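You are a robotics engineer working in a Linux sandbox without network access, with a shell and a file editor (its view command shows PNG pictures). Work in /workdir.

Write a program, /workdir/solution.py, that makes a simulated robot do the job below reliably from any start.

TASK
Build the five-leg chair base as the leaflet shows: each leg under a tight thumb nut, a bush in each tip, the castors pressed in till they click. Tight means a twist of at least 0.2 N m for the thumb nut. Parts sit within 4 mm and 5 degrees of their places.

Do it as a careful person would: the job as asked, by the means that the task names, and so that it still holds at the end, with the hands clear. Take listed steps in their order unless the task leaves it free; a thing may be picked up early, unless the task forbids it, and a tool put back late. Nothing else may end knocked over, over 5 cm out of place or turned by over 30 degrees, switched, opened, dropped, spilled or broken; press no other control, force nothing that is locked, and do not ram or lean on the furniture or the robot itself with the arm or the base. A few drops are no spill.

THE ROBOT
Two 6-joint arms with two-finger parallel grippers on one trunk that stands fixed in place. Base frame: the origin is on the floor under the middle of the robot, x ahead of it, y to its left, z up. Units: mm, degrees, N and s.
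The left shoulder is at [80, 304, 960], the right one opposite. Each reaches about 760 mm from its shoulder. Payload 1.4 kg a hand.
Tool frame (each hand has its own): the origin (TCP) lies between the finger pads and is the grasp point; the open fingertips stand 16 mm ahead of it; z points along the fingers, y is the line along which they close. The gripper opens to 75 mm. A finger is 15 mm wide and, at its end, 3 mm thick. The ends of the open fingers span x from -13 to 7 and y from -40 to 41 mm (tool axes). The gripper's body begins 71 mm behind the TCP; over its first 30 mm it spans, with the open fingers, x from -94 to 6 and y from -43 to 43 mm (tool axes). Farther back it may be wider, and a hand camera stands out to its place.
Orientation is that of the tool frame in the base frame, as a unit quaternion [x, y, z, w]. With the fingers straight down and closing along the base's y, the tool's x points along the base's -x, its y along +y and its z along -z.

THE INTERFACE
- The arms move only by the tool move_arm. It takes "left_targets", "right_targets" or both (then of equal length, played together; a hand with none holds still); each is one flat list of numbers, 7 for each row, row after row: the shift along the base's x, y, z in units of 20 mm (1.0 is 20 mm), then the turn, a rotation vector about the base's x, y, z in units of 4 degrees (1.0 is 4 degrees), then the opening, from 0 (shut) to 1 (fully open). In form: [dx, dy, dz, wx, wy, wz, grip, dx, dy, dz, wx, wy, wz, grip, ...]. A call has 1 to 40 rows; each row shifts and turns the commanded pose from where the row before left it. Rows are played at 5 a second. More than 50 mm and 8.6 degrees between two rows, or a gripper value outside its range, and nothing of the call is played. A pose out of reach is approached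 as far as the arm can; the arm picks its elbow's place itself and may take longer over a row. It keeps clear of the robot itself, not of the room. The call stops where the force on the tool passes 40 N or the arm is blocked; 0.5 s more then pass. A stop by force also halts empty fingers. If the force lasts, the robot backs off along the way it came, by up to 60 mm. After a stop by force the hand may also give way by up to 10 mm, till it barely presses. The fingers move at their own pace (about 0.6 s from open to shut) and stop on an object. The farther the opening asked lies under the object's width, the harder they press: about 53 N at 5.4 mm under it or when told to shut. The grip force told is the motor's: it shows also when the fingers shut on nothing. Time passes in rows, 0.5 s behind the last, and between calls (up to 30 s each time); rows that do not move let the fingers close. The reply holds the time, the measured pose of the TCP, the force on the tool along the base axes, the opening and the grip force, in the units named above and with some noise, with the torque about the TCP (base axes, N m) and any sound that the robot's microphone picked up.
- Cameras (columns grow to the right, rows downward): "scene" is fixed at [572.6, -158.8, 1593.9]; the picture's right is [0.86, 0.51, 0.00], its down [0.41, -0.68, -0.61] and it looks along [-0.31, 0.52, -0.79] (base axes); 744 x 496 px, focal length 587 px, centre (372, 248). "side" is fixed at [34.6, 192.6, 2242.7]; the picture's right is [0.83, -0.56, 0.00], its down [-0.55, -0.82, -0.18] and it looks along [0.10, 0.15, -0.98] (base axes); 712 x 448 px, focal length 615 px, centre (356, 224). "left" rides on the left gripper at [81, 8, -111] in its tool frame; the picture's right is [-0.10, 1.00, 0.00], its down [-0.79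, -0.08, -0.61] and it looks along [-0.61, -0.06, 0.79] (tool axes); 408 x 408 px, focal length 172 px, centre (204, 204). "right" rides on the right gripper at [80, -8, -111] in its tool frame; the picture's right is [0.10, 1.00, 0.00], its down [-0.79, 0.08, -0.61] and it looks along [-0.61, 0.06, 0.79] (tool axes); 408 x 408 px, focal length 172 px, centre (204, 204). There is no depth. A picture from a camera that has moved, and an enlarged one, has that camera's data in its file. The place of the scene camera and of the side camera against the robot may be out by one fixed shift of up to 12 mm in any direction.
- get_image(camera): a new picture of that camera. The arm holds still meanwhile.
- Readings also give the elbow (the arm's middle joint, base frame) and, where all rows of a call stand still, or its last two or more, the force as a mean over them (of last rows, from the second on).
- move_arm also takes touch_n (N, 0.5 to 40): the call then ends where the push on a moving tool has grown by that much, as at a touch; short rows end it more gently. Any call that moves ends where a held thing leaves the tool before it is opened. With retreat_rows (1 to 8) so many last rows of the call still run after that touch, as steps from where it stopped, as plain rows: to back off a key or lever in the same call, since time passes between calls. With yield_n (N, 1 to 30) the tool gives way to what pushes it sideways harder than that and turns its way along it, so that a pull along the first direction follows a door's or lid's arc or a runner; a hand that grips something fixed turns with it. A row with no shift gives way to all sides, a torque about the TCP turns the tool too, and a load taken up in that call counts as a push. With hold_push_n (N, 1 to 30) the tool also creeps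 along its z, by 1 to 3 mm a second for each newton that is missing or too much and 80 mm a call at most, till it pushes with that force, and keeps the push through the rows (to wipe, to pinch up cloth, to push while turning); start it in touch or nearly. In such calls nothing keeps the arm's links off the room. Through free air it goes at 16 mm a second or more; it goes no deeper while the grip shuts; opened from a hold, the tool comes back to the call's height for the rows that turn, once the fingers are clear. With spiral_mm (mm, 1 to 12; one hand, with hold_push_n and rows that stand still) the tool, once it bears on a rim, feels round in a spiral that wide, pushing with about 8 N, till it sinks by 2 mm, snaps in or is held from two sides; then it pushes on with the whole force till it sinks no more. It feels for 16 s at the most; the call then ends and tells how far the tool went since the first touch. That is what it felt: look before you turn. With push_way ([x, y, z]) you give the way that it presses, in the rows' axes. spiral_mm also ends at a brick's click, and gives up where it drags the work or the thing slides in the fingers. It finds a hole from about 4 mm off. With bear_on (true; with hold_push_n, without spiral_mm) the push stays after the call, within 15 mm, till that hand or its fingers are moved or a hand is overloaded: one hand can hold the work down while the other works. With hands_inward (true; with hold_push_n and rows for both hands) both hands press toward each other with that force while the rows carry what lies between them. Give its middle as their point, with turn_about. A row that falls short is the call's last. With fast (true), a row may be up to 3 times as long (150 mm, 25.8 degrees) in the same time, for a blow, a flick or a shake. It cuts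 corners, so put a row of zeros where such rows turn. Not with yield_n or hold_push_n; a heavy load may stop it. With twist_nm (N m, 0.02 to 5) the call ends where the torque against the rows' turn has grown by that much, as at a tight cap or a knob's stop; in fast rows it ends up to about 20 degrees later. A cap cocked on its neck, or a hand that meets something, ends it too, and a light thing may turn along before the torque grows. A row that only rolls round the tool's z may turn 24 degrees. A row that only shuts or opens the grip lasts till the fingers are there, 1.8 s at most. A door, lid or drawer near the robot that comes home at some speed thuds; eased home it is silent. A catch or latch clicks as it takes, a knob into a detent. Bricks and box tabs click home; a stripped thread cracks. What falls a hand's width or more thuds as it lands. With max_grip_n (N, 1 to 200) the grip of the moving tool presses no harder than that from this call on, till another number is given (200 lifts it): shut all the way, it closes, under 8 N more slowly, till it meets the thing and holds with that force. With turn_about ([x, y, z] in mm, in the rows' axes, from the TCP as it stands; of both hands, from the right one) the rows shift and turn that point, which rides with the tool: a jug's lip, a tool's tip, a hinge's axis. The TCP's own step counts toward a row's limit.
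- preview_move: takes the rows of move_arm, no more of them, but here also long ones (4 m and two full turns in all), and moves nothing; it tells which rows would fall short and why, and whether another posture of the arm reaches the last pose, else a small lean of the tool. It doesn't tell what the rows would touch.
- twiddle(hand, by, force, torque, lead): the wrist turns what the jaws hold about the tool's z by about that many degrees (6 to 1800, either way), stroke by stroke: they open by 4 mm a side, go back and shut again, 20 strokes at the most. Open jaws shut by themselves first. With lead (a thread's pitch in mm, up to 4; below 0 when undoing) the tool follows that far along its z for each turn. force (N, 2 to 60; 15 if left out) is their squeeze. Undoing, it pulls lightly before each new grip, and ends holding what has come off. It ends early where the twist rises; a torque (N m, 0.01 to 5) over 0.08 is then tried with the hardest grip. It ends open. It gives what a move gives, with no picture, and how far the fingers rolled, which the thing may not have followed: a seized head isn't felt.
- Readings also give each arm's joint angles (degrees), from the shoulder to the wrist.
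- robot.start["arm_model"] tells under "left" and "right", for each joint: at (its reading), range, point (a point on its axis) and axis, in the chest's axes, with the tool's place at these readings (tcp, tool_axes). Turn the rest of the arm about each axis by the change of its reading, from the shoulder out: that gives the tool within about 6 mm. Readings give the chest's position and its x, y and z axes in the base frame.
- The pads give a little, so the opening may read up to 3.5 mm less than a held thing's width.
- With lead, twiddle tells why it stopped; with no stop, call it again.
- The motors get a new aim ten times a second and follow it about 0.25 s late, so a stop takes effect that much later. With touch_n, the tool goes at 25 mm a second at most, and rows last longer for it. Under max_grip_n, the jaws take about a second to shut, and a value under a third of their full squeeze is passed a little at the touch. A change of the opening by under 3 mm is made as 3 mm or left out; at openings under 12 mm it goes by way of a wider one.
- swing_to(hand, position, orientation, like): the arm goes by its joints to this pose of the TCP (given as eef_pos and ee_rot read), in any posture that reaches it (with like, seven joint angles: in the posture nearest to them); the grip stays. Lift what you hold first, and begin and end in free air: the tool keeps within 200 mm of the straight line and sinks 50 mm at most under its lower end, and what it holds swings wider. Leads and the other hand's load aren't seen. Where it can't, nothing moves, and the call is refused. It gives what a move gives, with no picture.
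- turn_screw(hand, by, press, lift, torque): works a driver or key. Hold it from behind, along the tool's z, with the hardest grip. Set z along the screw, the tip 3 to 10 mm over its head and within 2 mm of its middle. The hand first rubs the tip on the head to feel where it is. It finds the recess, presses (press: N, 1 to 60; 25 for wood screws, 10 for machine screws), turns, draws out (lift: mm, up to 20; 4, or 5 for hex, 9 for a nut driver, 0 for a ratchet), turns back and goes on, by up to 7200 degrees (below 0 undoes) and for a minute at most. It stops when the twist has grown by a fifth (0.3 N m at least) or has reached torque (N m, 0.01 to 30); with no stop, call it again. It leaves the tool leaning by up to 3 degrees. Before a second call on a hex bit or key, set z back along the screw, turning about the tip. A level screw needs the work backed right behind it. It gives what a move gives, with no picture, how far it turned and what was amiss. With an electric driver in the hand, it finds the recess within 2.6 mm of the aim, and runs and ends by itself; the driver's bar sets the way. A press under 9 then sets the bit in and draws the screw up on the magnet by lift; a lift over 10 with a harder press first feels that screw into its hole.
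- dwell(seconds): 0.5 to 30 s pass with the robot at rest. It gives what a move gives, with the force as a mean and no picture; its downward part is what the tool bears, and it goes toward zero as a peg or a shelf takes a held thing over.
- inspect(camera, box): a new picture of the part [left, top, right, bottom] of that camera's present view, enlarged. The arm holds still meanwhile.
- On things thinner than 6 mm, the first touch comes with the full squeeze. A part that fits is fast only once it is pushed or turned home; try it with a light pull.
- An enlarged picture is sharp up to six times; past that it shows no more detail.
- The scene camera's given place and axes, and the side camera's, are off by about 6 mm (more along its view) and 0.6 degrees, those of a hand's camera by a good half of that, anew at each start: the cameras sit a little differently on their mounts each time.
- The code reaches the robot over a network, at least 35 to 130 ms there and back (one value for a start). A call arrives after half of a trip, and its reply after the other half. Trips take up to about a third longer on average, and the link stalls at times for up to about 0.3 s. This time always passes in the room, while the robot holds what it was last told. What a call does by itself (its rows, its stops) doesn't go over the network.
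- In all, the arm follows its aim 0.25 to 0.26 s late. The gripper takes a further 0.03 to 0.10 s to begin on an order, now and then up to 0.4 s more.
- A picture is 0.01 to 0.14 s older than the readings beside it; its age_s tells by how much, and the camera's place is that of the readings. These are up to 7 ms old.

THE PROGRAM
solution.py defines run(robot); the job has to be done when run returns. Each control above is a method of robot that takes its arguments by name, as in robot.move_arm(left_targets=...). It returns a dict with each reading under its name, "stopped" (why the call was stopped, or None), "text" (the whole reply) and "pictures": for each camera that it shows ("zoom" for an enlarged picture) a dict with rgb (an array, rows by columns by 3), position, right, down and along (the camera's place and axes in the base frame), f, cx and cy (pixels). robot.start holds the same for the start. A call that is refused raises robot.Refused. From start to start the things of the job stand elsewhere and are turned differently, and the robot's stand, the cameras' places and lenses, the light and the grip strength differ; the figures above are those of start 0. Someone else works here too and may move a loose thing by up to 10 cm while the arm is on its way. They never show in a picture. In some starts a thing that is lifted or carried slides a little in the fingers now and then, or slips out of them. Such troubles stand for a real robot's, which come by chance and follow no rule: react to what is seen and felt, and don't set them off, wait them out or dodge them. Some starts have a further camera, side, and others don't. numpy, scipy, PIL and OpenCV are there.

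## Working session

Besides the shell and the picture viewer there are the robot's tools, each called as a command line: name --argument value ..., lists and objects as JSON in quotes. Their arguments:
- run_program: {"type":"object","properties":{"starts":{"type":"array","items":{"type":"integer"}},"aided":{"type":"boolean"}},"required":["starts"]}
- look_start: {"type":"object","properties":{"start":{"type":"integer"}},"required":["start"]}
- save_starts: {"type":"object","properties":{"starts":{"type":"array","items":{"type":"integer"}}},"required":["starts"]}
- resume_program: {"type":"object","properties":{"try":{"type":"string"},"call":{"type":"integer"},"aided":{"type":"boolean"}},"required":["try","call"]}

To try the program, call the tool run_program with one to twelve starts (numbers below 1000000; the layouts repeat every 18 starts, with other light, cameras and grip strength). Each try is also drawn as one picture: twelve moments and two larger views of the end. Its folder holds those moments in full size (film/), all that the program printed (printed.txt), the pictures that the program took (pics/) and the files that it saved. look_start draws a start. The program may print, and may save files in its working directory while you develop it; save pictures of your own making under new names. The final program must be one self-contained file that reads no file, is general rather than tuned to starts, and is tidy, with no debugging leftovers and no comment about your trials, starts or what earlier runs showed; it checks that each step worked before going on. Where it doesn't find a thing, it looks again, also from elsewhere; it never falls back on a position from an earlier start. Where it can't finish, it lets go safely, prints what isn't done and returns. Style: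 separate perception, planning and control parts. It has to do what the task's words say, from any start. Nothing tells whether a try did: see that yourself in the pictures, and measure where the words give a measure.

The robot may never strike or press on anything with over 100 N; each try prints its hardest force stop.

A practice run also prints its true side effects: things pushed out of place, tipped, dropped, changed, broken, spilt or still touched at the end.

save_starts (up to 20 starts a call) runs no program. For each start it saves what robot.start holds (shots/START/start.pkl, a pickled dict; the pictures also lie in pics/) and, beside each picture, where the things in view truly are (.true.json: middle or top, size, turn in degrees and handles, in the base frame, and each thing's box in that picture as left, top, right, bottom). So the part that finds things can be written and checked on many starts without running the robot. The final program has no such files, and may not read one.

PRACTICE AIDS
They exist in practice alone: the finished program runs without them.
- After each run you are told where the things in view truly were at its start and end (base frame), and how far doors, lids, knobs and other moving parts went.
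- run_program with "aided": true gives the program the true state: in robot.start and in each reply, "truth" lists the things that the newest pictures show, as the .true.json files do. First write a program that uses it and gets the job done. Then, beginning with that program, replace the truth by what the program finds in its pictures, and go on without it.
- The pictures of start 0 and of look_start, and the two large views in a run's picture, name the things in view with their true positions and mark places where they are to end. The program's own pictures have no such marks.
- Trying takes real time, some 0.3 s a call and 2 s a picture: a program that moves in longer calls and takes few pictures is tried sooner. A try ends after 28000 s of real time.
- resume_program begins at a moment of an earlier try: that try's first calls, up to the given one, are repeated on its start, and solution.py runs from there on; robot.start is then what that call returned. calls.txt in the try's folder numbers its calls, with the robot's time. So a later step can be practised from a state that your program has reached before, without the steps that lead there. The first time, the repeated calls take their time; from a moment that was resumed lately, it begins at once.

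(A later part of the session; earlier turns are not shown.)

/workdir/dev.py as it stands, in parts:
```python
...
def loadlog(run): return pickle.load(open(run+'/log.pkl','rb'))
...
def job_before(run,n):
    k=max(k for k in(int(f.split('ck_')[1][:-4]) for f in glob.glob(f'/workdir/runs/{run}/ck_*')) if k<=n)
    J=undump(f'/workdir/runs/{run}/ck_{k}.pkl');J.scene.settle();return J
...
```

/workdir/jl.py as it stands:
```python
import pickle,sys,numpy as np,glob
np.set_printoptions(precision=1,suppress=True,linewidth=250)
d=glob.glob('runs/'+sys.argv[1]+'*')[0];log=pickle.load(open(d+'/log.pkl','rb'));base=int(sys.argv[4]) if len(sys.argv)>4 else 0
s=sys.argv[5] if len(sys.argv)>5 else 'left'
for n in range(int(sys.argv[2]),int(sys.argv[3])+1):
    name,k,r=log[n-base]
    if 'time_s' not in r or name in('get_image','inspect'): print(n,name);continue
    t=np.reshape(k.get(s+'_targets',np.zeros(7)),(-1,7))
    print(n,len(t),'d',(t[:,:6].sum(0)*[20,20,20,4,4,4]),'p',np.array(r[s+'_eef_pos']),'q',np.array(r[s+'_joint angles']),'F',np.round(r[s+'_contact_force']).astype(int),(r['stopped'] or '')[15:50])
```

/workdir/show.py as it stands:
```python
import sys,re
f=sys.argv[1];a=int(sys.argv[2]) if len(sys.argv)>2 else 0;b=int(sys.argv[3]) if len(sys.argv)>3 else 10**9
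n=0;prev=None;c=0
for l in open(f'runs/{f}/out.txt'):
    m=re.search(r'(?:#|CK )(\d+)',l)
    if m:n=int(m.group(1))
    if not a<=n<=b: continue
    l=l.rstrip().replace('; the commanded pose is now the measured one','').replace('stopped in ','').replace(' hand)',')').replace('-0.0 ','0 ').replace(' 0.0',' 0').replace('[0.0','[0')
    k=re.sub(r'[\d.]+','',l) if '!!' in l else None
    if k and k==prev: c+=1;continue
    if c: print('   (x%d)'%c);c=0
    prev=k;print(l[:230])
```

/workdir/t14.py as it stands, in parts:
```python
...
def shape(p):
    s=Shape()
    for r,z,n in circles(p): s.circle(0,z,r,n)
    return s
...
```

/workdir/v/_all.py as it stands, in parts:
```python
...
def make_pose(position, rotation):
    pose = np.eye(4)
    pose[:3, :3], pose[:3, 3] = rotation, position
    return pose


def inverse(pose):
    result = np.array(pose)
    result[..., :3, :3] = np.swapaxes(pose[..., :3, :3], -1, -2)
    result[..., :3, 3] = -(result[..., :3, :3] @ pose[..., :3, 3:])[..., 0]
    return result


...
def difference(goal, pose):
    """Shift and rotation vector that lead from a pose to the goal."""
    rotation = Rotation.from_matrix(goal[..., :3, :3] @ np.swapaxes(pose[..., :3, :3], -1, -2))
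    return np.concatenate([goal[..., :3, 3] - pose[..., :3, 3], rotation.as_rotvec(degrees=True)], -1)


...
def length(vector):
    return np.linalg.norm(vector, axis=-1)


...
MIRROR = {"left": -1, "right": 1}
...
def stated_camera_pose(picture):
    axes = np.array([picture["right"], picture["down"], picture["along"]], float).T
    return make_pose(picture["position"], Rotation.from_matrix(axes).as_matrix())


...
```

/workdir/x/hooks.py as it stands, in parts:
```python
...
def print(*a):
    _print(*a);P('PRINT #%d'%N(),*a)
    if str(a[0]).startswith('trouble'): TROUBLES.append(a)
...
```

```bash
cd /workdir; for a in "37 125 150" "49 128 152" "51 140 158" "52 690 730"; do set -- $a; echo == $1; python show.py 034_start$1 $2 $3 | grep -v "^CK" | cut -c1-140; done; python - <<'E'
import cv2,numpy as np,glob
def f(s,n): return cv2.imread(glob.glob(f'runs/034_start{s}/o{n:04d}_*.jpg')[-1])
ims=[f(37,142),f(49,149),f(51,156)]
w=max(i.shape[1] for i in ims)
cv2.imwrite('v/a.jpg',np.vstack([np.pad(i,((0,0),(0,w-i.shape[1]),(0,0))) for i in ims]))
E
```

```text
== 37
MOVE Pick leg [550 559 762] t0 86/0.76 c9 l t30 J5+26 J6+63 el37 op43
  recheck #130 True 1.00 [0.7 0.4 0 0 0 -0.2]
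  lower #138 [5.2 1.6 -1.9 0.4 0.7 -0.1]
  grasp w24.6/24.8 [6.7 0 1.2 0 1.0 -0.0]
  held #142 0.43 [-0.2 0.8 -6.2 0.6 1.3 0.8]
PRINT #142 trouble: the leg does not show in the fingers
  held #147 0.43 [-0.2 0.8 -6.2 0.5 1.3 0.8]
  dest None [341.  49. 751.] t0 l t31 J5-2 J6+1 el118
  held #150 0.43 [-0.2 0.9 -7.0 0.5 1.4 0.6]
== 49
MOVE Pick leg [526 536 758] t0 122/0.84 c14 l t30 J5+27 J6+60 el38 op43
  recheck #136 True 0.86 [3.6 5.5 20.4 0.5 179.5 -0.9]
  grasp w42.9/24.8 replan
MOVE Pick leg [590 536 758] t0 148/0.88 c19 l t41 J5+30 J6+52 el37 op43
  recheck #139 True 0.83 [1.0 1.5 0 0 0 -0.0]
  lower #144 [-3.0 -1.2 0.7 -0.2 0.4 0.2]
  grasp w24.6/24.8 [3.2 0 4.6 0 0 -0.0]
  held #149 0.44 [-1.2 -0.4 -3.2 0.3 -0.2 -1.0]
PRINT #149 trouble: the leg does not show in the fingers
== 51
  recheck #142 True 0.96 [-0.6 -0.3 0 0 0 -0.2]
  lower #151 [4.3 1.5 0.2 -0.3 0.6 0.1]
  grasp w24.6/24.8 [0.9 0 -3.6 0 0.4 0]
  held #156 0.49 [-1.3 0.5 0 -1.4 -0.8 -0.1]
  dest None [308.  98. 743.] t0 l t20 J5+17 J6-61 el106
== 52
  held #690 0.99 [0 0 0 -0.1 0 -0.0]
  peck #694 h33.1 [-4.0 -0.8 -0.2 -0.7 -0.1] Fz0
  held #697 0.96 [0 0 0.1 0 -0.2 0]
  held #702 0.99 [0 0 0 0 -0.1 -0.0]
  held #705 0.99 [0 0 0 -0.1 0.1 0]
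  held #709 0.97 [0 0 0 0 0.1 -0.0]
  peck #713 h25.3 [1.9 -1.9 -0.1 -0.1 0] Fz-3
  sink #719 h16.6 [2.4 -2.6 -0.2 0 -2.3] Fz9
PRINT #719 trouble: the leg does not sink into its channel
  occupant #727 leg 0 0.46 home [1.1 -0.7 -0.6 0.1 0.1 -0.6]
```

View /workdir/v/a.jpg

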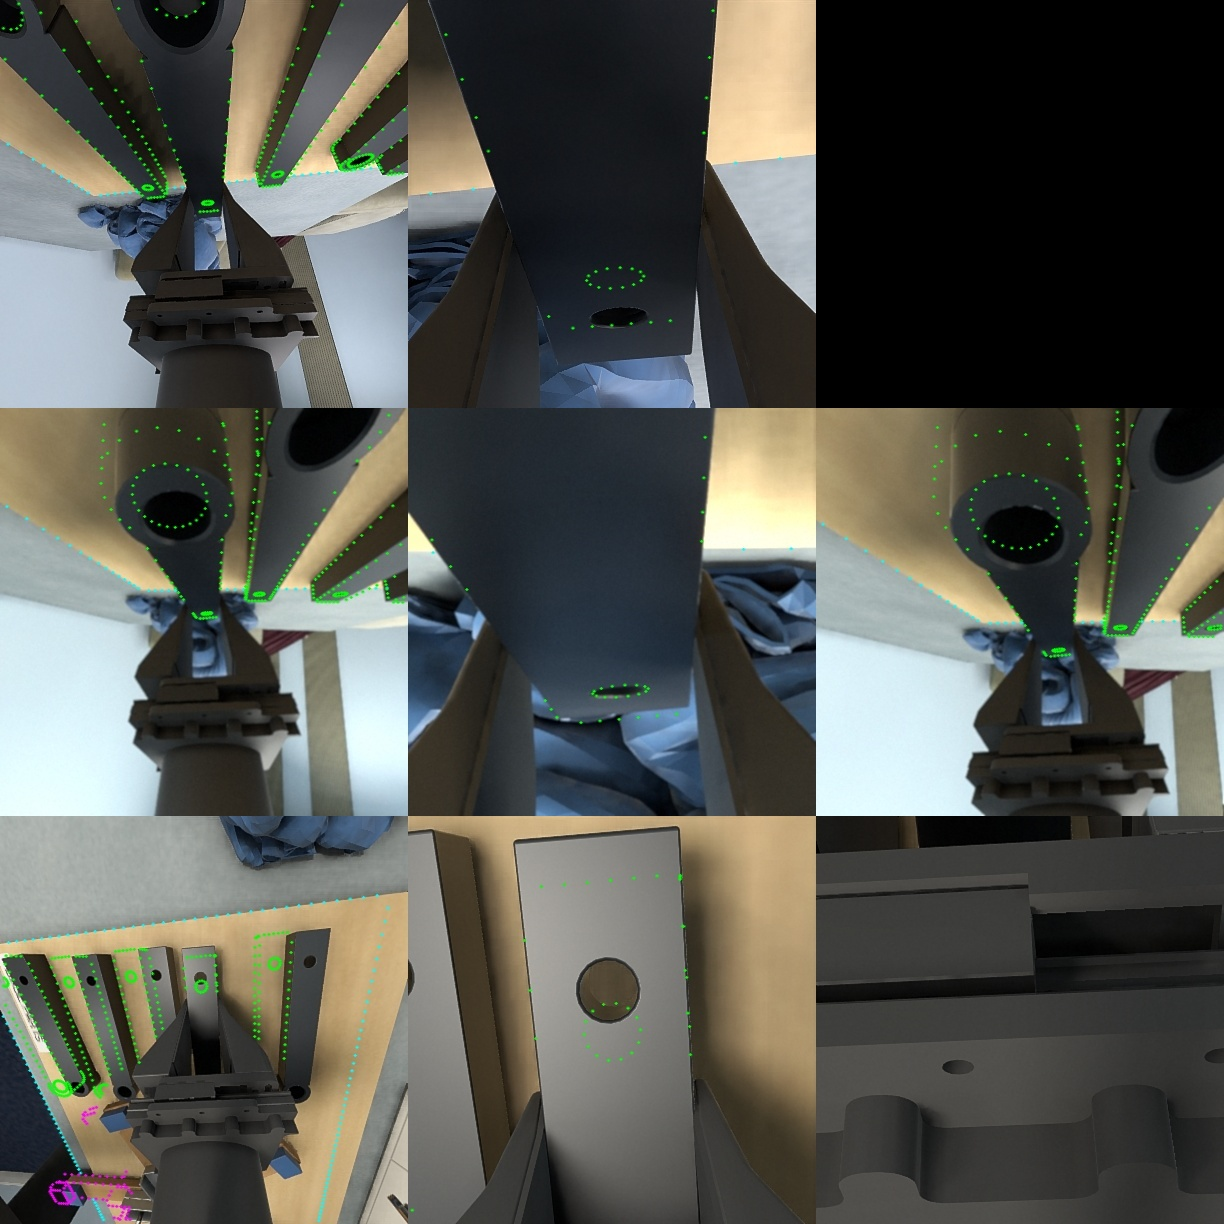

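```bash
cd /workdir; python - <<'E'
from dev import *
for s in (36,37,39,40,42,49,51,52):
    run=f'034_start{s}';L=loadlog('runs/'+run);J=job_before(run,200);out=[];last=None
    for n,(name,k,r) in enumerate(L):
        if 'left_eef_pos' in r and name!='get_image': last=r
        if name=='get_image' and k['camera'] in MIRROR:
            side=k['camera'];T=make_pose(last[side+'_eef_pos'],Rotation.from_quat(last[side+'_ee_rot']).as_matrix())
            d=difference(stated_camera_pose(r['pictures'][side])@inverse(J.shop.arms[side].errors.stated_mount),T);out.append((n,length(d[:3]),length(d[3:])))
            has='left_eef_pos' in r
    o=np.array(out);print(s,has,len(o),np.percentile(o[:,1],[50,90,99]),[(int(a),round(b,1)) for a,b,c in o if b>1.5])
E
python jl.py 034_start51 150 156
for a in "40 186 192" "40 290 297" "40 510 518" "51 668 674" "49 654 662" "51 875 882" "51 940 948" "42 672 690"; do set -- $a; echo == $1; python show.py 034_start$1 $2 $3 | grep -v "^CK" | cut -c1-140; done; python - <<'E'
import cv2,numpy as np,glob
def f(s,n):
    g=sorted(x for x in glob.glob(f'runs/034_start{s}/o*.jpg') if int(x.split('/o')[1][:4])<=n)[-1];print(g)
    i=cv2.imread(g);return i[:,:816]
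ims=[np.hstack([f(40,191),f(40,296)]),np.hstack([f(51,673),f(49,661)]),np.hstack([f(40,517),f(52,727)])]
cv2.imwrite('v/a.jpg',np.vstack(ims))
E
```

```text
36 False 111 [2.23 4.08 4.44] [(6, np.float64(1.8)), (10, np.float64(3.0)), (12, np.float64(2.5)), (16, np.float64(2.5)), (20, np.float64(1.9)), (22, np.float64(1.7)), (59, np.float64(1.6)), (65, np.float64(2.0)), (68, np.float64(3.1)), (71, np.float64(3.2)), (83, np.float64(4.1)), (86, np.float64(3.5)), (89, np.float64(3.1)), (92, np.float64(2.3)), (95, np.float64(2.2)), (101, np.float64(3.8)), (104, np.float64(1.7)), (135, np.float64(1.9)), (136, np.float64(1.9)), (138, np.float64(3.7)), (149, np.float64(3.8)), (153, np.float64(2.2)), (161, np.float64(2.5)), (164, np.float64(3.2)), (170, np.float64(3.5)), (174, np.float64(2.9)), (178, np.float64(2.7)), (183, np.float64(2.6)), (197, np.float64(3.0)), (201, np.float64(3.6)), (209, np.float64(3.7)), (213, np.float64(2.1)), (217, np.float64(1.8)), (225, np.float64(2.0)), (231, np.float64(1.8)), (245, np.float64(1.7)), (248, np.float64(3.7)), (261, np.float64(2.9)), (264, np.float64(4.3)), (267, np.float64(4.5)), (273, np.float64(3.9)), (278, np.float64(4.0)), (283, np.float64(4.0)), (287, np.float64(4.2)), (349, np.float64(2.9)), (352, np.float64(1.8)), (361, np.float64(2.2)), (364, np.float64(1.7)), (375, np.float64(1.9)), (389, np.float64(4.2)), (392, np.float64(4.1)), (398, np.float64(4.2)), (459, np.float64(3.0)), (472, np.float64(4.5)), (475, np.float64(4.1)), (482, np.float64(4.3)), (491, np.float64(4.1)), (528, np.float64(2.2)), (531, np.float64(2.4)), (538, np.float64(2.7)), (542, np.float64(2.5)), (554, np.float64(2.4)), (558, np.float64(3.6)), (571, np.float64(3.7)), (574, np.float64(2.0)), (578, np.float64(2.0)), (588, np.float64(2.0)), (600, np.float64(2.2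)), (617, np.float64(2.2)), (620, np.float64(2.1)), (626, np.float64(2.1)), (629, np.float64(2.2)), (640, np.float64(2.4)), (643, np.float64(2.3)), (650, np.float64(2.4)), (666, np.float64(2.9)), (670, np.float64(2.8)), (674, np.float64(2.7)), (681, np.float64(2.7)), (699, np.float64(2.7)), (702, np.float64(4.2)), (705, np.float64(3.2))]
37 False 162 [1.03 3.27 4.47] [(8, np.float64(1.9)), (10, np.float64(1.5)), (18, np.float64(2.7)), (60, np.float64(3.6)), (63, np.float64(2.8)), (69, np.float64(1.7)), (86, np.float64(3.1)), (89, np.float64(3.6)), (98, np.float64(3.4)), (101, np.float64(3.2)), (107, np.float64(1.8)), (129, np.float64(2.7)), (141, np.float64(2.9)), (146, np.float64(3.2)), (149, np.float64(1.7)), (166, np.float64(2.6)), (169, np.float64(3.8)), (172, np.float64(3.1)), (179, np.float64(3.0)), (206, np.float64(1.9)), (214, np.float64(1.9)), (217, np.float64(3.4)), (230, np.float64(2.7)), (233, np.float64(3.2)), (245, np.float64(2.8)), (322, np.float64(3.3)), (325, np.float64(2.7)), (334, np.float64(2.8)), (426, np.float64(2.8)), (433, np.float64(2.7)), (437, np.float64(3.0)), (440, np.float64(3.1)), (445, np.float64(3.3)), (449, np.float64(3.1)), (607, np.float64(3.3)), (616, np.float64(3.2)), (619, np.float64(4.4)), (622, np.float64(4.3)), (628, np.float64(4.4)), (633, np.float64(4.6)), (641, np.float64(4.4)), (647, np.float64(4.4)), (654, np.float64(4.2)), (667, np.float64(4.6)), (704, np.float64(1.8)), (763, np.float64(1.5)), (777, np.float64(1.5)), (805, np.float64(1.8)), (853, np.float64(1.7)), (886, np.float64(2.4)), (907, np.float64(2.4)), (928, np.float64(1.7)), (931, np.float64(2.3)), (943, np.float64(3.6)), (946, np.float64(2.8)), (952, np.float64(3.0)), (955, np.float64(3.2)), (989, np.float64(2.2))]
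39 False 154 [1.   2.32 3.15] [(8, np.float64(2.0)), (18, np.float64(2.3)), (60, np.float64(3.2)), (63, np.float64(2.0)), (66, np.float64(2.5)), (86, np.float64(2.8)), (89, np.float64(3.0)), (98, np.float64(3.1)), (101, np.float64(2.5)), (133, np.float64(2.4)), (142, np.float64(2.3)), (146, np.float64(3.2)), (155, np.float64(2.9)), (158, np.float64(1.9)), (165, np.float64(1.9)), (207, np.float64(2.3)), (216, np.float64(2.0)), (221, np.float64(2.5)), (235, np.float64(2.6)), (238, np.float64(2.1)), (245, np.float64(1.8)), (303, np.float64(2.0)), (306, np.float64(1.5)), (309, np.float64(2.0)), (315, np.float64(1.8)), (318, np.float64(2.6)), (321, np.float64(2.4)), (329, np.float64(2.5)), (407, np.float64(2.3)), (410, np.float64(2.3)), (473, np.float64(1.8)), (486, np.float64(1.9)), (489, np.float64(1.9)), (492, np.float64(2.1)), (499, np.float64(1.8)), (509, np.float64(1.9)), (512, np.float64(2.3)), (525, np.float64(1.9)), (554, np.float64(1.7)), (648, np.float64(2.1)), (684, np.float64(2.2)), (692, np.float64(2.1)), (805, np.float64(1.8)), (839, np.float64(2.0)), (847, np.float64(1.8)), (890, np.float64(2.4)), (898, np.float64(1.9)), (919, np.float64(2.0)), (926, np.float64(2.2))]
40 False 104 [0.88 2.66 3.32] [(8, np.float64(2.2)), (10, np.float64(1.7)), (18, np.float64(2.1)), (60, np.float64(3.4)), (63, np.float64(2.1)), (86, np.float64(2.7)), (89, np.float64(3.2)), (98, np.float64(2.6)), (101, np.float64(2.7)), (158, np.float64(2.9)), (169, np.float64(2.6)), (190, np.float64(2.6)), (199, np.float64(2.7)), (202, np.float64(3.2)), (205, np.float64(2.7)), (216, np.float64(2.7)), (220, np.float64(3.1)), (229, np.float64(3.3)), (232, np.float64(2.0)), (238, np.float64(2.0)), (321, np.float64(2.7)), (324, np.float64(2.8))]
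42 False 190 [0.98 2.72 3.24] [(8, np.float64(1.9)), (18, np.float64(1.8)), (60, np.float64(3.2)), (63, np.float64(2.2)), (86, np.float64(2.5)), (89, np.float64(3.2)), (92, np.float64(1.5)), (98, np.float64(3.0)), (101, np.float64(3.1)), (127, np.float64(2.4)), (134, np.float64(2.7)), (208, np.float64(2.6)), (216, np.float64(2.3)), (220, np.float64(3.1)), (234, np.float64(3.2)), (237, np.float64(1.9)), (248, np.float64(1.9)), (311, np.float64(3.3)), (314, np.float64(2.3)), (317, np.float64(2.0)), (330, np.float64(2.0)), (333, np.float64(2.6)), (336, np.float64(2.8)), (339, np.float64(2.2)), (346, np.float64(2.8)), (436, np.float64(2.2)), (449, np.float64(1.8)), (452, np.float64(2.8)), (455, np.float64(2.7)), (459, np.float64(2.8)), (463, np.float64(3.0)), (543, np.float64(1.6)), (554, np.float64(1.5)), (576, np.float64(2.6)), (585, np.float64(2.3)), (588, np.float64(2.3)), (591, np.float64(2.4)), (594, np.float64(2.4)), (603, np.float64(2.5)), (617, np.float64(2.6)), (620, np.float64(2.2)), (629, np.float64(3.6)), (640, np.float64(2.3)), (648, np.float64(2.7)), (651, np.float64(2.0)), (658, np.float64(2.9)), (668, np.float64(2.4)), (712, np.float64(2.7)), (719, np.float64(2.8)), (868, np.float64(1.5)), (879, np.float64(1.9)), (907, np.float64(1.6)), (997, np.float64(1.6)), (1014, np.float64(2.0)), (1017, np.float64(2.4)), (1024, np.float64(2.3)), (1045, np.float64(1.9)), (1053, np.float64(1.7)), (1111, np.float64(2.3)), (1121, np.float64(2.1)), (1206, np.float64(2.5)), (1209, np.float64(3.1)), (1212, np.float64(2.8)), (1218, np.float64(3.0)), (1221, np.float64(2.3))]
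49 False 157 [1.26 2.81 3.73] [(8, np.float64(2.4)), (14, np.float64(1.7)), (18, np.float64(2.7)), (20, np.float64(1.8)), (60, np.float64(3.8)), (63, np.float64(1.8)), (66, np.float64(2.1)), (69, np.float64(1.7)), (86, np.float64(2.7)), (89, np.float64(3.0)), (95, np.float64(1.6)), (98, np.float64(3.5)), (101, np.float64(2.7)), (104, np.float64(2.2)), (110, np.float64(1.9)), (132, np.float64(1.6)), (133, np.float64(1.6)), (135, np.float64(3.1)), (138, np.float64(2.9)), (147, np.float64(2.9)), (153, np.float64(2.7)), (157, np.float64(1.7)), (174, np.float64(2.3)), (177, np.float64(3.4)), (221, np.float64(2.6)), (235, np.float64(2.7)), (239, np.float64(2.3)), (248, np.float64(2.6)), (251, np.float64(3.5)), (258, np.float64(3.8)), (262, np.float64(1.8)), (266, np.float64(1.7)), (274, np.float64(1.5)), (285, np.float64(1.8)), (327, np.float64(2.6)), (330, np.float64(2.3)), (339, np.float64(2.6)), (342, np.float64(2.6)), (474, np.float64(1.5)), (552, np.float64(1.6)), (559, np.float64(3.6)), (570, np.float64(3.7)), (573, np.float64(2.5)), (576, np.float64(2.5)), (644, np.float64(2.8)), (654, np.float64(2.8)), (657, np.float64(2.1)), (660, np.float64(1.9)), (665, np.float64(1.9)), (668, np.float64(3.4)), (682, np.float64(3.3)), (688, np.float64(1.5)), (720, np.float64(1.8)), (765, np.float64(1.7)), (791, np.float64(1.5)), (817, np.float64(3.1)), (820, np.float64(3.7)), (827, np.float64(2.7)), (836, np.float64(1.9)), (861, np.float64(2.3)), (864, np.float64(1.9)), (870, np.float64(3.6)), (891, np.float64(2.6)), (909, np.float64(2.5))]
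51 False 159 [0.62 1.92 6.67] [(60, np.float64(2.1)), (66, np.float64(1.7)), (86, np.float64(2.3)), (89, np.float64(2.0)), (98, np.float64(2.0)), (101, np.float64(1.6)), (154, np.float64(1.8)), (158, np.float64(1.8)), (174, np.float64(1.9)), (177, np.float64(2.0)), (180, np.float64(1.9)), (186, np.float64(2.2)), (323, np.float64(1.9)), (326, np.float64(1.5)), (333, np.float64(1.8)), (338, np.float64(1.7)), (532, np.float64(2.2)), (542, np.float64(1.9)), (545, np.float64(2.0)), (548, np.float64(1.9)), (552, np.float64(1.8)), (556, np.float64(1.7)), (715, np.float64(2.0)), (723, np.float64(1.7)), (832, np.float64(1.5)), (880, np.float64(12.8)), (881, np.float64(18.8)), (902, np.float64(1.6)), (905, np.float64(2.1)), (908, np.float64(1.5)), (914, np.float64(1.8)), (972, np.float64(2.0)), (975, np.float64(1.9)), (981, np.float64(1.9)), (984, np.float64(1.6))]
52 False 248 [0.86 2.17 2.82] [(83, np.float64(1.6)), (86, np.float64(2.6)), (92, np.float64(1.5)), (95, np.float64(1.8)), (98, np.float64(2.1)), (130, np.float64(2.4)), (139, np.float64(2.5)), (161, np.float64(2.8)), (170, np.float64(3.2)), (189, np.float64(2.0)), (236, np.float64(2.6)), (468, np.float64(1.5)), (528, np.float64(1.9)), (538, np.float64(2.1)), (543, np.float64(1.5)), (561, np.float64(2.6)), (570, np.float64(2.9)), (745, np.float64(1.6)), (751, np.float64(1.6)), (761, np.float64(2.0)), (834, np.float64(1.6)), (840, np.float64(2.3)), (847, np.float64(2.6)), (1034, np.float64(2.5)), (1045, np.float64(2.5)), (1049, np.float64(2.5)), (1071, np.float64(1.9)), (1080, np.float64(2.3)), (1083, np.float64(2.4)), (1086, np.float64(2.3)), (1090, np.float64(2.7)), (1205, np.float64(2.6)), (1216, np.float64(2.9)), (1219, np.float64(2.2)), (1222, np.float64(2.4)), (1229, np.float64(2.6)), (1235, np.float64(2.2)), (1339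, np.float64(1.5)), (1451, np.float64(1.7)), (1546, np.float64(2.3)), (1549, np.float64(2.5)), (1552, np.float64(2.0)), (1558, np.float64(2.3)), (1561, np.float64(1.9))]
150 3 d [-6.8 -2.4 -6.6 -0.7  1.9  0.1] p [544.1 577.7 760.7] q [ -20.3   82.6    0.    24.7   72.8  108.9 -112.8] F [-6 -2  0] 
151 4 d [ 4.8  1.9 18.8  0.6 -1.6  0. ] p [551.5 580.2 772.3] q [ -20.3   82.3    0.    22.6   73.1  108.9 -112.8] F [ 6  2 -2] 
152 3 d [ -0.   -0.3 -10.9  -0.2   0.4  -0. ] p [550.  579.3 768.3] q [ -20.3   83.9    0.    20.3   74.5  109.  -112.8] F [ 4  2 -3] 
153 9 d [-4.3 -6.4 36.3 -0.1  0.5  0.1] p [538.3 573.6 786.4] q [ -20.    80.1    0.    24.    77.6  109.3 -112.6] F [ 4  2 -4] 
154 get_image
155 inspect
156 inspect
== 40
  occupant #188 leg 1 0.84 home [-0.2 0.5 0.2 0.4 0.3 0.4]
MOVE Pick leg [615 547 760] t0 135/0.94 c24 l t50 J5+48 J6+61 el30 op43
  recheck #191 False 0.94 [-3.6 -6.2 0 0 0 3.5]
PRINT #191 trouble: the leg is not where it was
== 40
  recheck #292 True 0.83 [-1.5 -0.3 0 0 0 0]
MOVE Pick nut [330 121 761] t0 84/0.83 c0 l t0 J5+0 J6+31 el115 op44
  recheck #296 False 0.83 [-0.9 3.4 0 0 0 0]
PRINT #296 trouble: the nut is not where it was
== 40
  recheck #511 True 0.76 [-0.3 -0.1 0.5 0.1 -0.3 -0.1]
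  lower #513 [0.2 -1.8 1.1 0.3 0.1 -0.2]
  grasp w50.4/48.6 [2.3 0 0.8 0 1.7 -0.0]
  held #517 0.29 [10.1 3.8 -8.7 -3.6 5.9 -1.9]
PRINT #517 trouble: the castor does not show in the fingers
== 51
  occupant #670 bush 2 0.89 home [0.2 -0.4 0.5 0.2 0.1 0]
MOVE Pick bush [ 579 -142  762] t0 74/0.78 c22 r t12 J5+7 J6-61 el43 op42
  recheck #673 False 0.78 [-0.4 -0.8 0 0 0 0]
PRINT #673 trouble: the bush is not where it was
== 49
  held #655 0.82 [1.1 -0.2 1.7 0 0 -0.0]
  dest 4 [244. 245. 779.] t0 l t30 J5+9 J6-23 el109
  held #658 0.73 [0.3 0 -0.3 0 0.3 -0.0]
  held #661 0.35 [1.5 -0.6 -0.6 0 -0.2 0]
PRINT #661 trouble: the bush does not show in the fingers
== 51
PRINT #881 trouble: the hub is not where it was
== 51
PRINT #947 trouble: the leg does not show under the castor
== 42
  recheck #673 True 0.72 [-0.7 -1.7 -0.1 0.1 0.8 -1.1]
  lower #675 [0.7 0.8 1.1 -0.2 -0.1 0]
  grasp w48.5/48.6 [1.7 0 0.6 0 0.1 0]
  held #679 0.71 [-0.7 0.2 -0.1 -0.5 -0.3 -0.2]
  dest None [365. 199. 757.] t88 r t18 J5-6 J6-14 el44
  held #682 0.91 [56.7 -0.1 -16.6 0 115.2 -1.4]
  !! move_arm #683 row 40 (right): the force on the tool passed its limit at 49 N (the readings are from after the stop) []
PRINT #684 trouble: the right arm was row 40 (right): the force on the tool passed its limit at 49 N (the readings are from after the stop)
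  held #689 0.95 [-8.3 -0.5 -33.7 0.2 59.8 -1.1]
  dest None [317. 104. 767.] t47 r t58 J5-1 J6+2 el123
runs/034_start40/o0191_obs.jpg
runs/034_start40/o0296_obs.jpg
runs/034_start51/o0673_obs.jpg
runs/034_start49/o0661_held.jpg
runs/034_start40/o0517_held.jpg
runs/034_start52/o0727_occ.jpg
```

View /workdir/v/a.jpg

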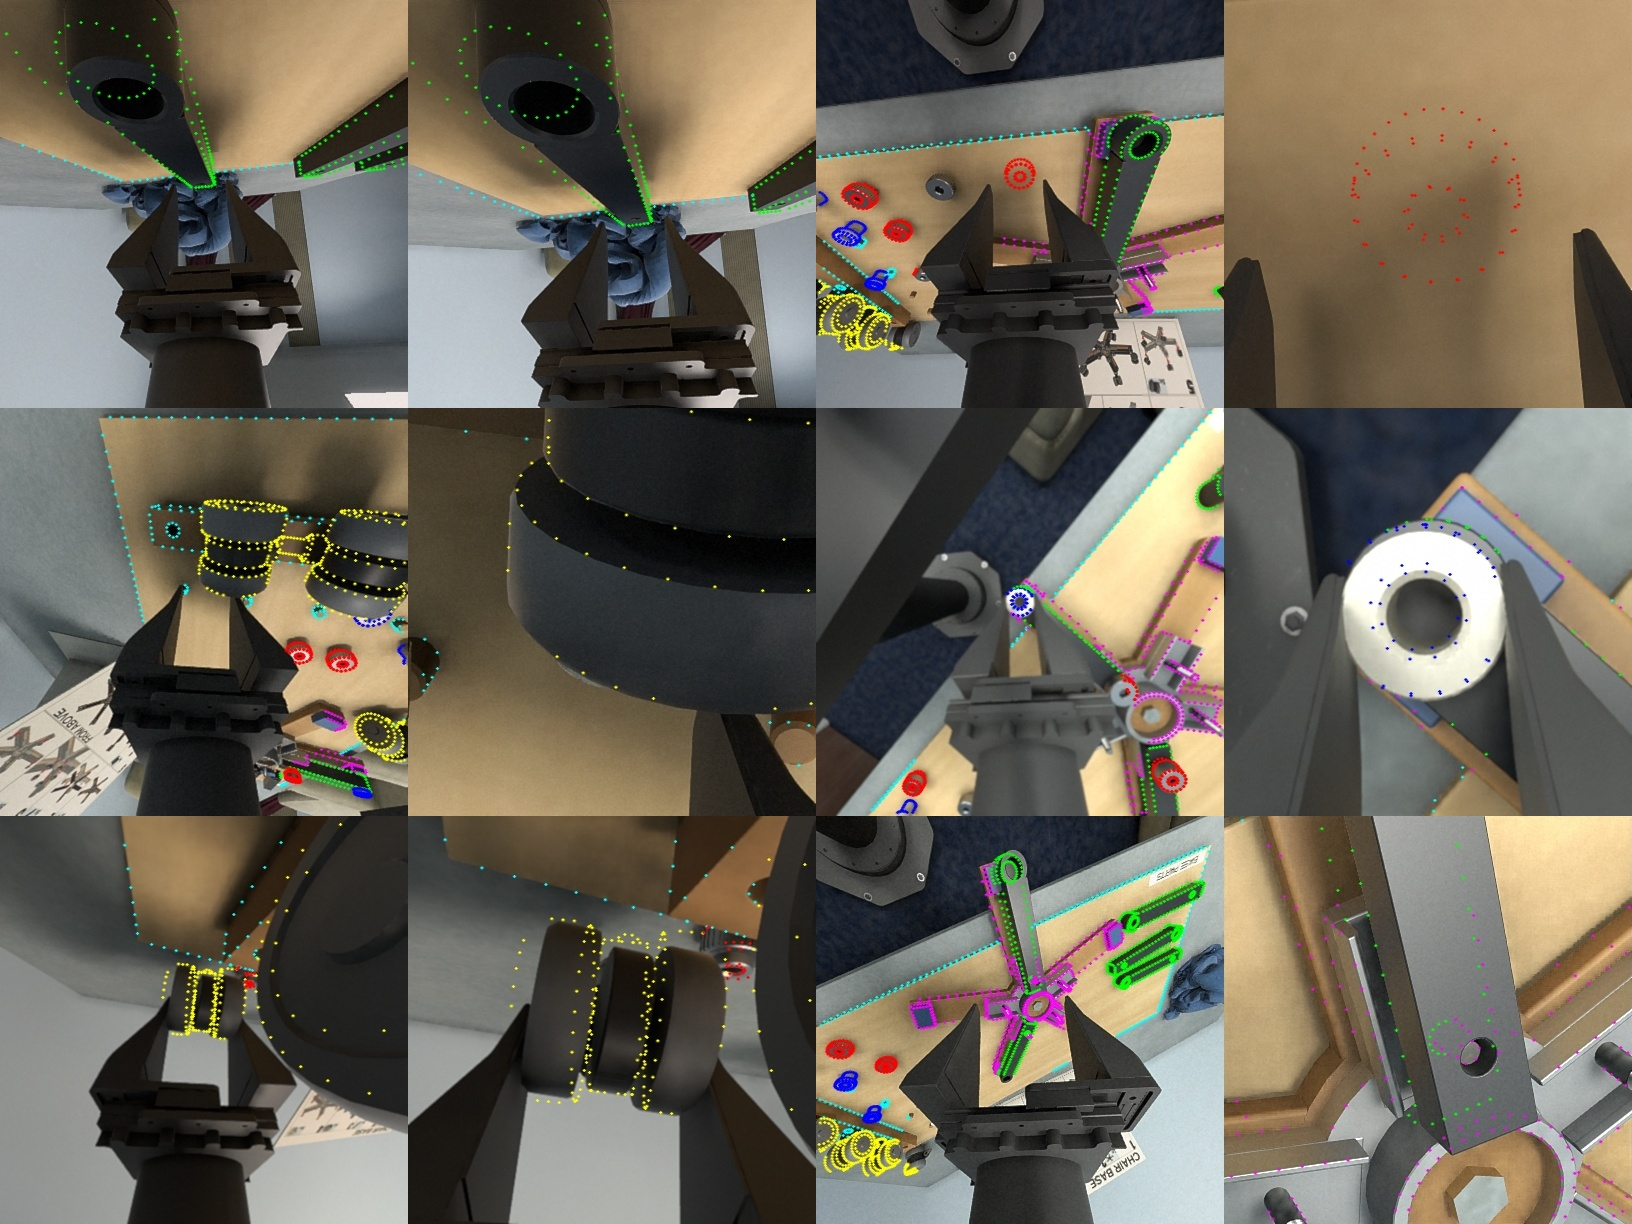

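```bash
cd /workdir && ls && wc -l m/*.py && cat x/o.py && cat x/hooks.py
```

```text
build.py
cmd.py
dev.py
devrun.py
e1.py
e2.py
ed.py
exp1.py
exp2.py
exp3.py
exp4.py
fit1.pkl
fit1.py
fit2.pkl
fit2.py
fit3.py
fit4.py
fit5.py
fit6.py
jl.py
kinfit.py
last.sh
m
m_033
m_034
mon.sh
mont.py
p1.py
p2.py
pics
plot.py
rt.py
runs
shots
show.py
solution.py
src
start0
t1.py
t10.py
t11.py
t12.py
t13.py
t14.py
t15.py
t16.py
t17.py
t18.py
t19.py
t2.py
t20.py
t21.py
t22.py
t23.py
t24.py
t25.py
t26.py
t27.py
t28.py
t29.py
t3.py
t30.py
t4.py
t5.py
t6.py
t7.py
t8.py
t9.py
tab.py
v
x
    19 m/00_head.py
   104 m/10_geometry.py
   402 m/20_models.py
    68 m/25_errors.py
   306 m/30_vision.py
    64 m/35_search.py
   286 m/40_parts.py
   136 m/45_scene.py
    88 m/50_space.py
   391 m/55_grasps.py
   207 m/60_control.py
   273 m/70_looking.py
   320 m/75_skills.py
   143 m/80_job.py
  2807 total
ONLY=(0,4);HARD=True;TMAX=2300;TRMAX=7
_print=print
class Cap(BaseException): pass
TROUBLES=[]
def print(*a):
    _print(*a);P('PRINT #%d'%N(),*a)
    if str(a[0]).startswith('trouble'): TROUBLES.append(a)
def f1(v): return '['+' '.join('%.1f'%x for x in np.ravel(v))+']'
def gd(arm,T):
    q=arm.errors.joints_for(T);return '%s t%.0f J5%+.0f J6%+.0f el%.0f'%(arm.side[0],angle_between(T[:3,2],-UP),q[4]-90,q[5],q[2])
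def desc(p): return '%s %s t%.0f %.0f/%.2f'%(p.kind,middle(p).round().astype(int),angle_between(p.pose[:3,2],UP),p.merit,p.support)
def around(cls,name):
    def deco(f):
        old=getattr(cls,name) if cls else globals()[name]
        def new(*a,**k): return f(old,*a,**k)
        setattr(cls,name,new) if cls else globals().__setitem__(name,new)
    return deco
@around(None,'choose_move')
def _(old,scene,arms,kind,places,failures):
    checkpoint(JOB)
    if R.last['time_s']-R.start['time_s']>TMAX or len(TROUBLES)>=TRMAX: raise Cap()
    m=old(scene,arms,kind,places,failures)
    P('MOVE',type(m).__name__,*([desc(m.part),'c%.0f'%getattr(m,'cost',0),gd(m.arm,m.tools[0]),'op%.0f'%m.opening] if m else []));return m
@after(Workshop,'survey')
def _(r,W,c,*a,**k):
    S=W.scene;P('survey #%d'%N(),len(c),'missing',[S.missing(k) for k in ORDER],'weak',[desc(p) for p in S.loose if p.support<.68])
    if HARD and not hasattr(S,'skip'):
        S.skip=[]
        for kind in ORDER:
            parts=S.supply(kind);pl=Planner(S,list(W.arms.values()),kind,[],False) if 0 else None
            def hard(p):
                d=min(length((middle(p)-shoulder(s))[:2]) for s in MIRROR)
                odd=0 if kind=='leg' and p.pose[2,2]>.9 else 150*(angle_between(p.pose[:3,2],UP)>(60 if kind=='castor' else 20))
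                return d+odd+300*(d>640)
            S.skip+=sorted(parts,key=hard)[:max(len(parts)-len(ONLY),0)]
@around(Scene,'supply')
def _(old,S,kind):
    parts=old(S,kind)
    if sys._getframe(2).f_code.co_name!='choose_move': return parts
    return [p for p in parts if p not in getattr(S,'skip',())] or parts
@around(Workshop,'observe')
def _(old,W,arm,free=None,spots=(),screens=()):
    b={x:x.pose for x in(free or{})};t=arm.tool;views,fit=old(W,arm,free,spots,screens)
    LAST[:]=[views,'cam%s '%f1(difference(arm.tool,t))+' '.join('%s %.2f%s'%(x.kind,fit.support(x),f1(difference(x.pose,p)[[0,1,2,5]])) for x,p in b.items())]
    if not arm.load and SNAP: snap('obs',views,W.scene.bodies())
    return views,fit
LAST=[]
@around(Workshop,'recheck')
def _(old,W,arm,part):
    p=part.pose;r=old(W,arm,part);P('  recheck #%d'%N(),r,'%.2f'%part.support,f1(difference(part.pose,p)),LAST[1] if VERB else '');return r
@around(None,'held_part')
def _(old,views,kind,tool,holds,screens):
    p=old(views,kind,tool,holds,screens)
    if SNAP: snap('held',views,[p]+screens)
    P('  held #%d %.2f'%(N(),p.support),f1(difference(inverse(tool)@p.pose,holds[0])),LAST[1] if VERB else '');return p
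@around(None,'occupant')
def _(old,views,scene,kind,place):
    p=old(views,scene,kind,place)
    if SNAP: snap('occ',views,[p]+scene.bodies())
    P('  occupant #%d'%N(),kind,place,'%.2f'%p.support,'home' if scene.is_home(kind,place,p.pose) else 'NOT',f1(np.r_[scene.offset(kind,place,p.pose),difference(p.pose,scene.seat(kind,place))[3:]]),LAST[1] if VERB else '');return p
@around(Arm,'lower')
def _(old,arm,tool,point): old(arm,tool,point);P('  lower #%d'%N(),f1(difference(arm.tool,tool)))
@after(Handler,'grasp')
def _(r,F,pick): P('  grasp','w%.1f/%.1f'%(pick.arm.width,pick.width),*([f1(difference(pick.arm.hold,pick.hold))] if r else['replan']))
@after(Planner,'destination')
def _(r,pl,arm,*a): P('  dest',r[0],*([r[1][:3,3].round(),'t%.0f'%angle_between(r[1][:3,2],UP),gd(arm,r[1]@inverse(arm.hold))] if r[1] is not None else []))
@after(Arm,'is_caught')
def _(r,arm): P('  caught',r)
@after(Seating,'_sink')
def _(r,F,h,force,stirs): P('  %s #%d h%.1f'%('sink' if stirs else 'peck',N(),r),f1(np.r_[F.offset()[:2],difference(F.arm.tool,F.goal(0))[3:]]),'Fz%.0f'%F.arm.force[2])
TW=[]
@after(Screwing,'_stroke')
def _(r,F,*a): TW.append('%.2f'%F.arm.moment[2])
@around(Screwing,'_tighten')
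def _(old,F):
    P('  strokes',*TW);TW.clear();n=len(R.log);s=F.arm.side
    try: old(F)
    finally: P('  tighten',*['%.2f/%.0f'%(r[s+'_moment'][2],r[s+'_joint angles'][6]) for _,_,r in R.log[n+2:] if 'left_moment' in r])
@around(Seating,'_press')
def _(old,F):
    n=len(R.log);s=F.arm.side
    try: old(F)
    finally: P('  press',f1(F.offset()),*['%.0f/%.1f'%(r[s+'_contact_force'][2],r[s+'_eef_pos'][2]) for _,_,r in R.log[n:] if 'left_moment' in r])
@around(Handler,'shift_hub')
def _(old,F,arm,way):
    n=len(R.log);h=F.scene.hub.pose;checkpoint(JOB)
    try: old(F,arm,way)
    finally: P('hub',f1(way),f1(difference(F.scene.hub.pose,h)),*['%.0f,%.0f/%.0f,%.0f'%(length(r['left_contact_force'][:2]),r['left_contact_force'][2],r['left_eef_pos'][0],r['left_eef_pos'][2]) for _,_,r in R.log[n:] if r.get('left_finger_force',0)>20])
def truths(W):
    T={}
    if 'truth' not in R.start: return
    for name,(lens,cam) in W.fixed.items():
        for k in range(5):
            box=lens.box_round(transform(inverse(cam.pose),transform(W.scene.hub.pose@turn_z(72*k),[110,0,40])),120)
            if box:
                for t in R.inspect(camera=name,box=box)['truth']: T[t['name'],tuple(t['centre'])]=t
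    dump('truth.pkl',list(T.values()))
import sys
VERB=0;RESUME=None;ONLY=None;HARD=False;TMAX=5000;TRMAX=10;SNAP=True
@around(Scene,'open_places')
def _(old,S,kind):
    if not ONLY: return old(S,kind)
    if not hasattr(S,'only'):
        order=np.argsort([-length(transform(S.hub.pose@turn_z(72*k),[188,0,0])-shoulder('left')) for k in PLACES]);S.only=[order[k] for k in ONLY]
    return [p for p in old(S,kind) if p in S.only]
def main(R):
    global JOB,BASE
    try:
        if RESUME:
            import glob
            BASE=RESUME[1];JOB=undump(glob.glob(f'/workdir/runs/{RESUME[0]}/ck_{RESUME[1]}.pkl')[0]);JOB.scene.settle()
            if not JOB.scene.fitted: JOB.place_hub()
            JOB.work()
        else:
            JOB=Job(R);JOB.do()
    except (Trouble,R.Refused) as t: print('gave up',t)
    except Cap: print('capped')
    JOB.finish();truths(JOB.shop)
```

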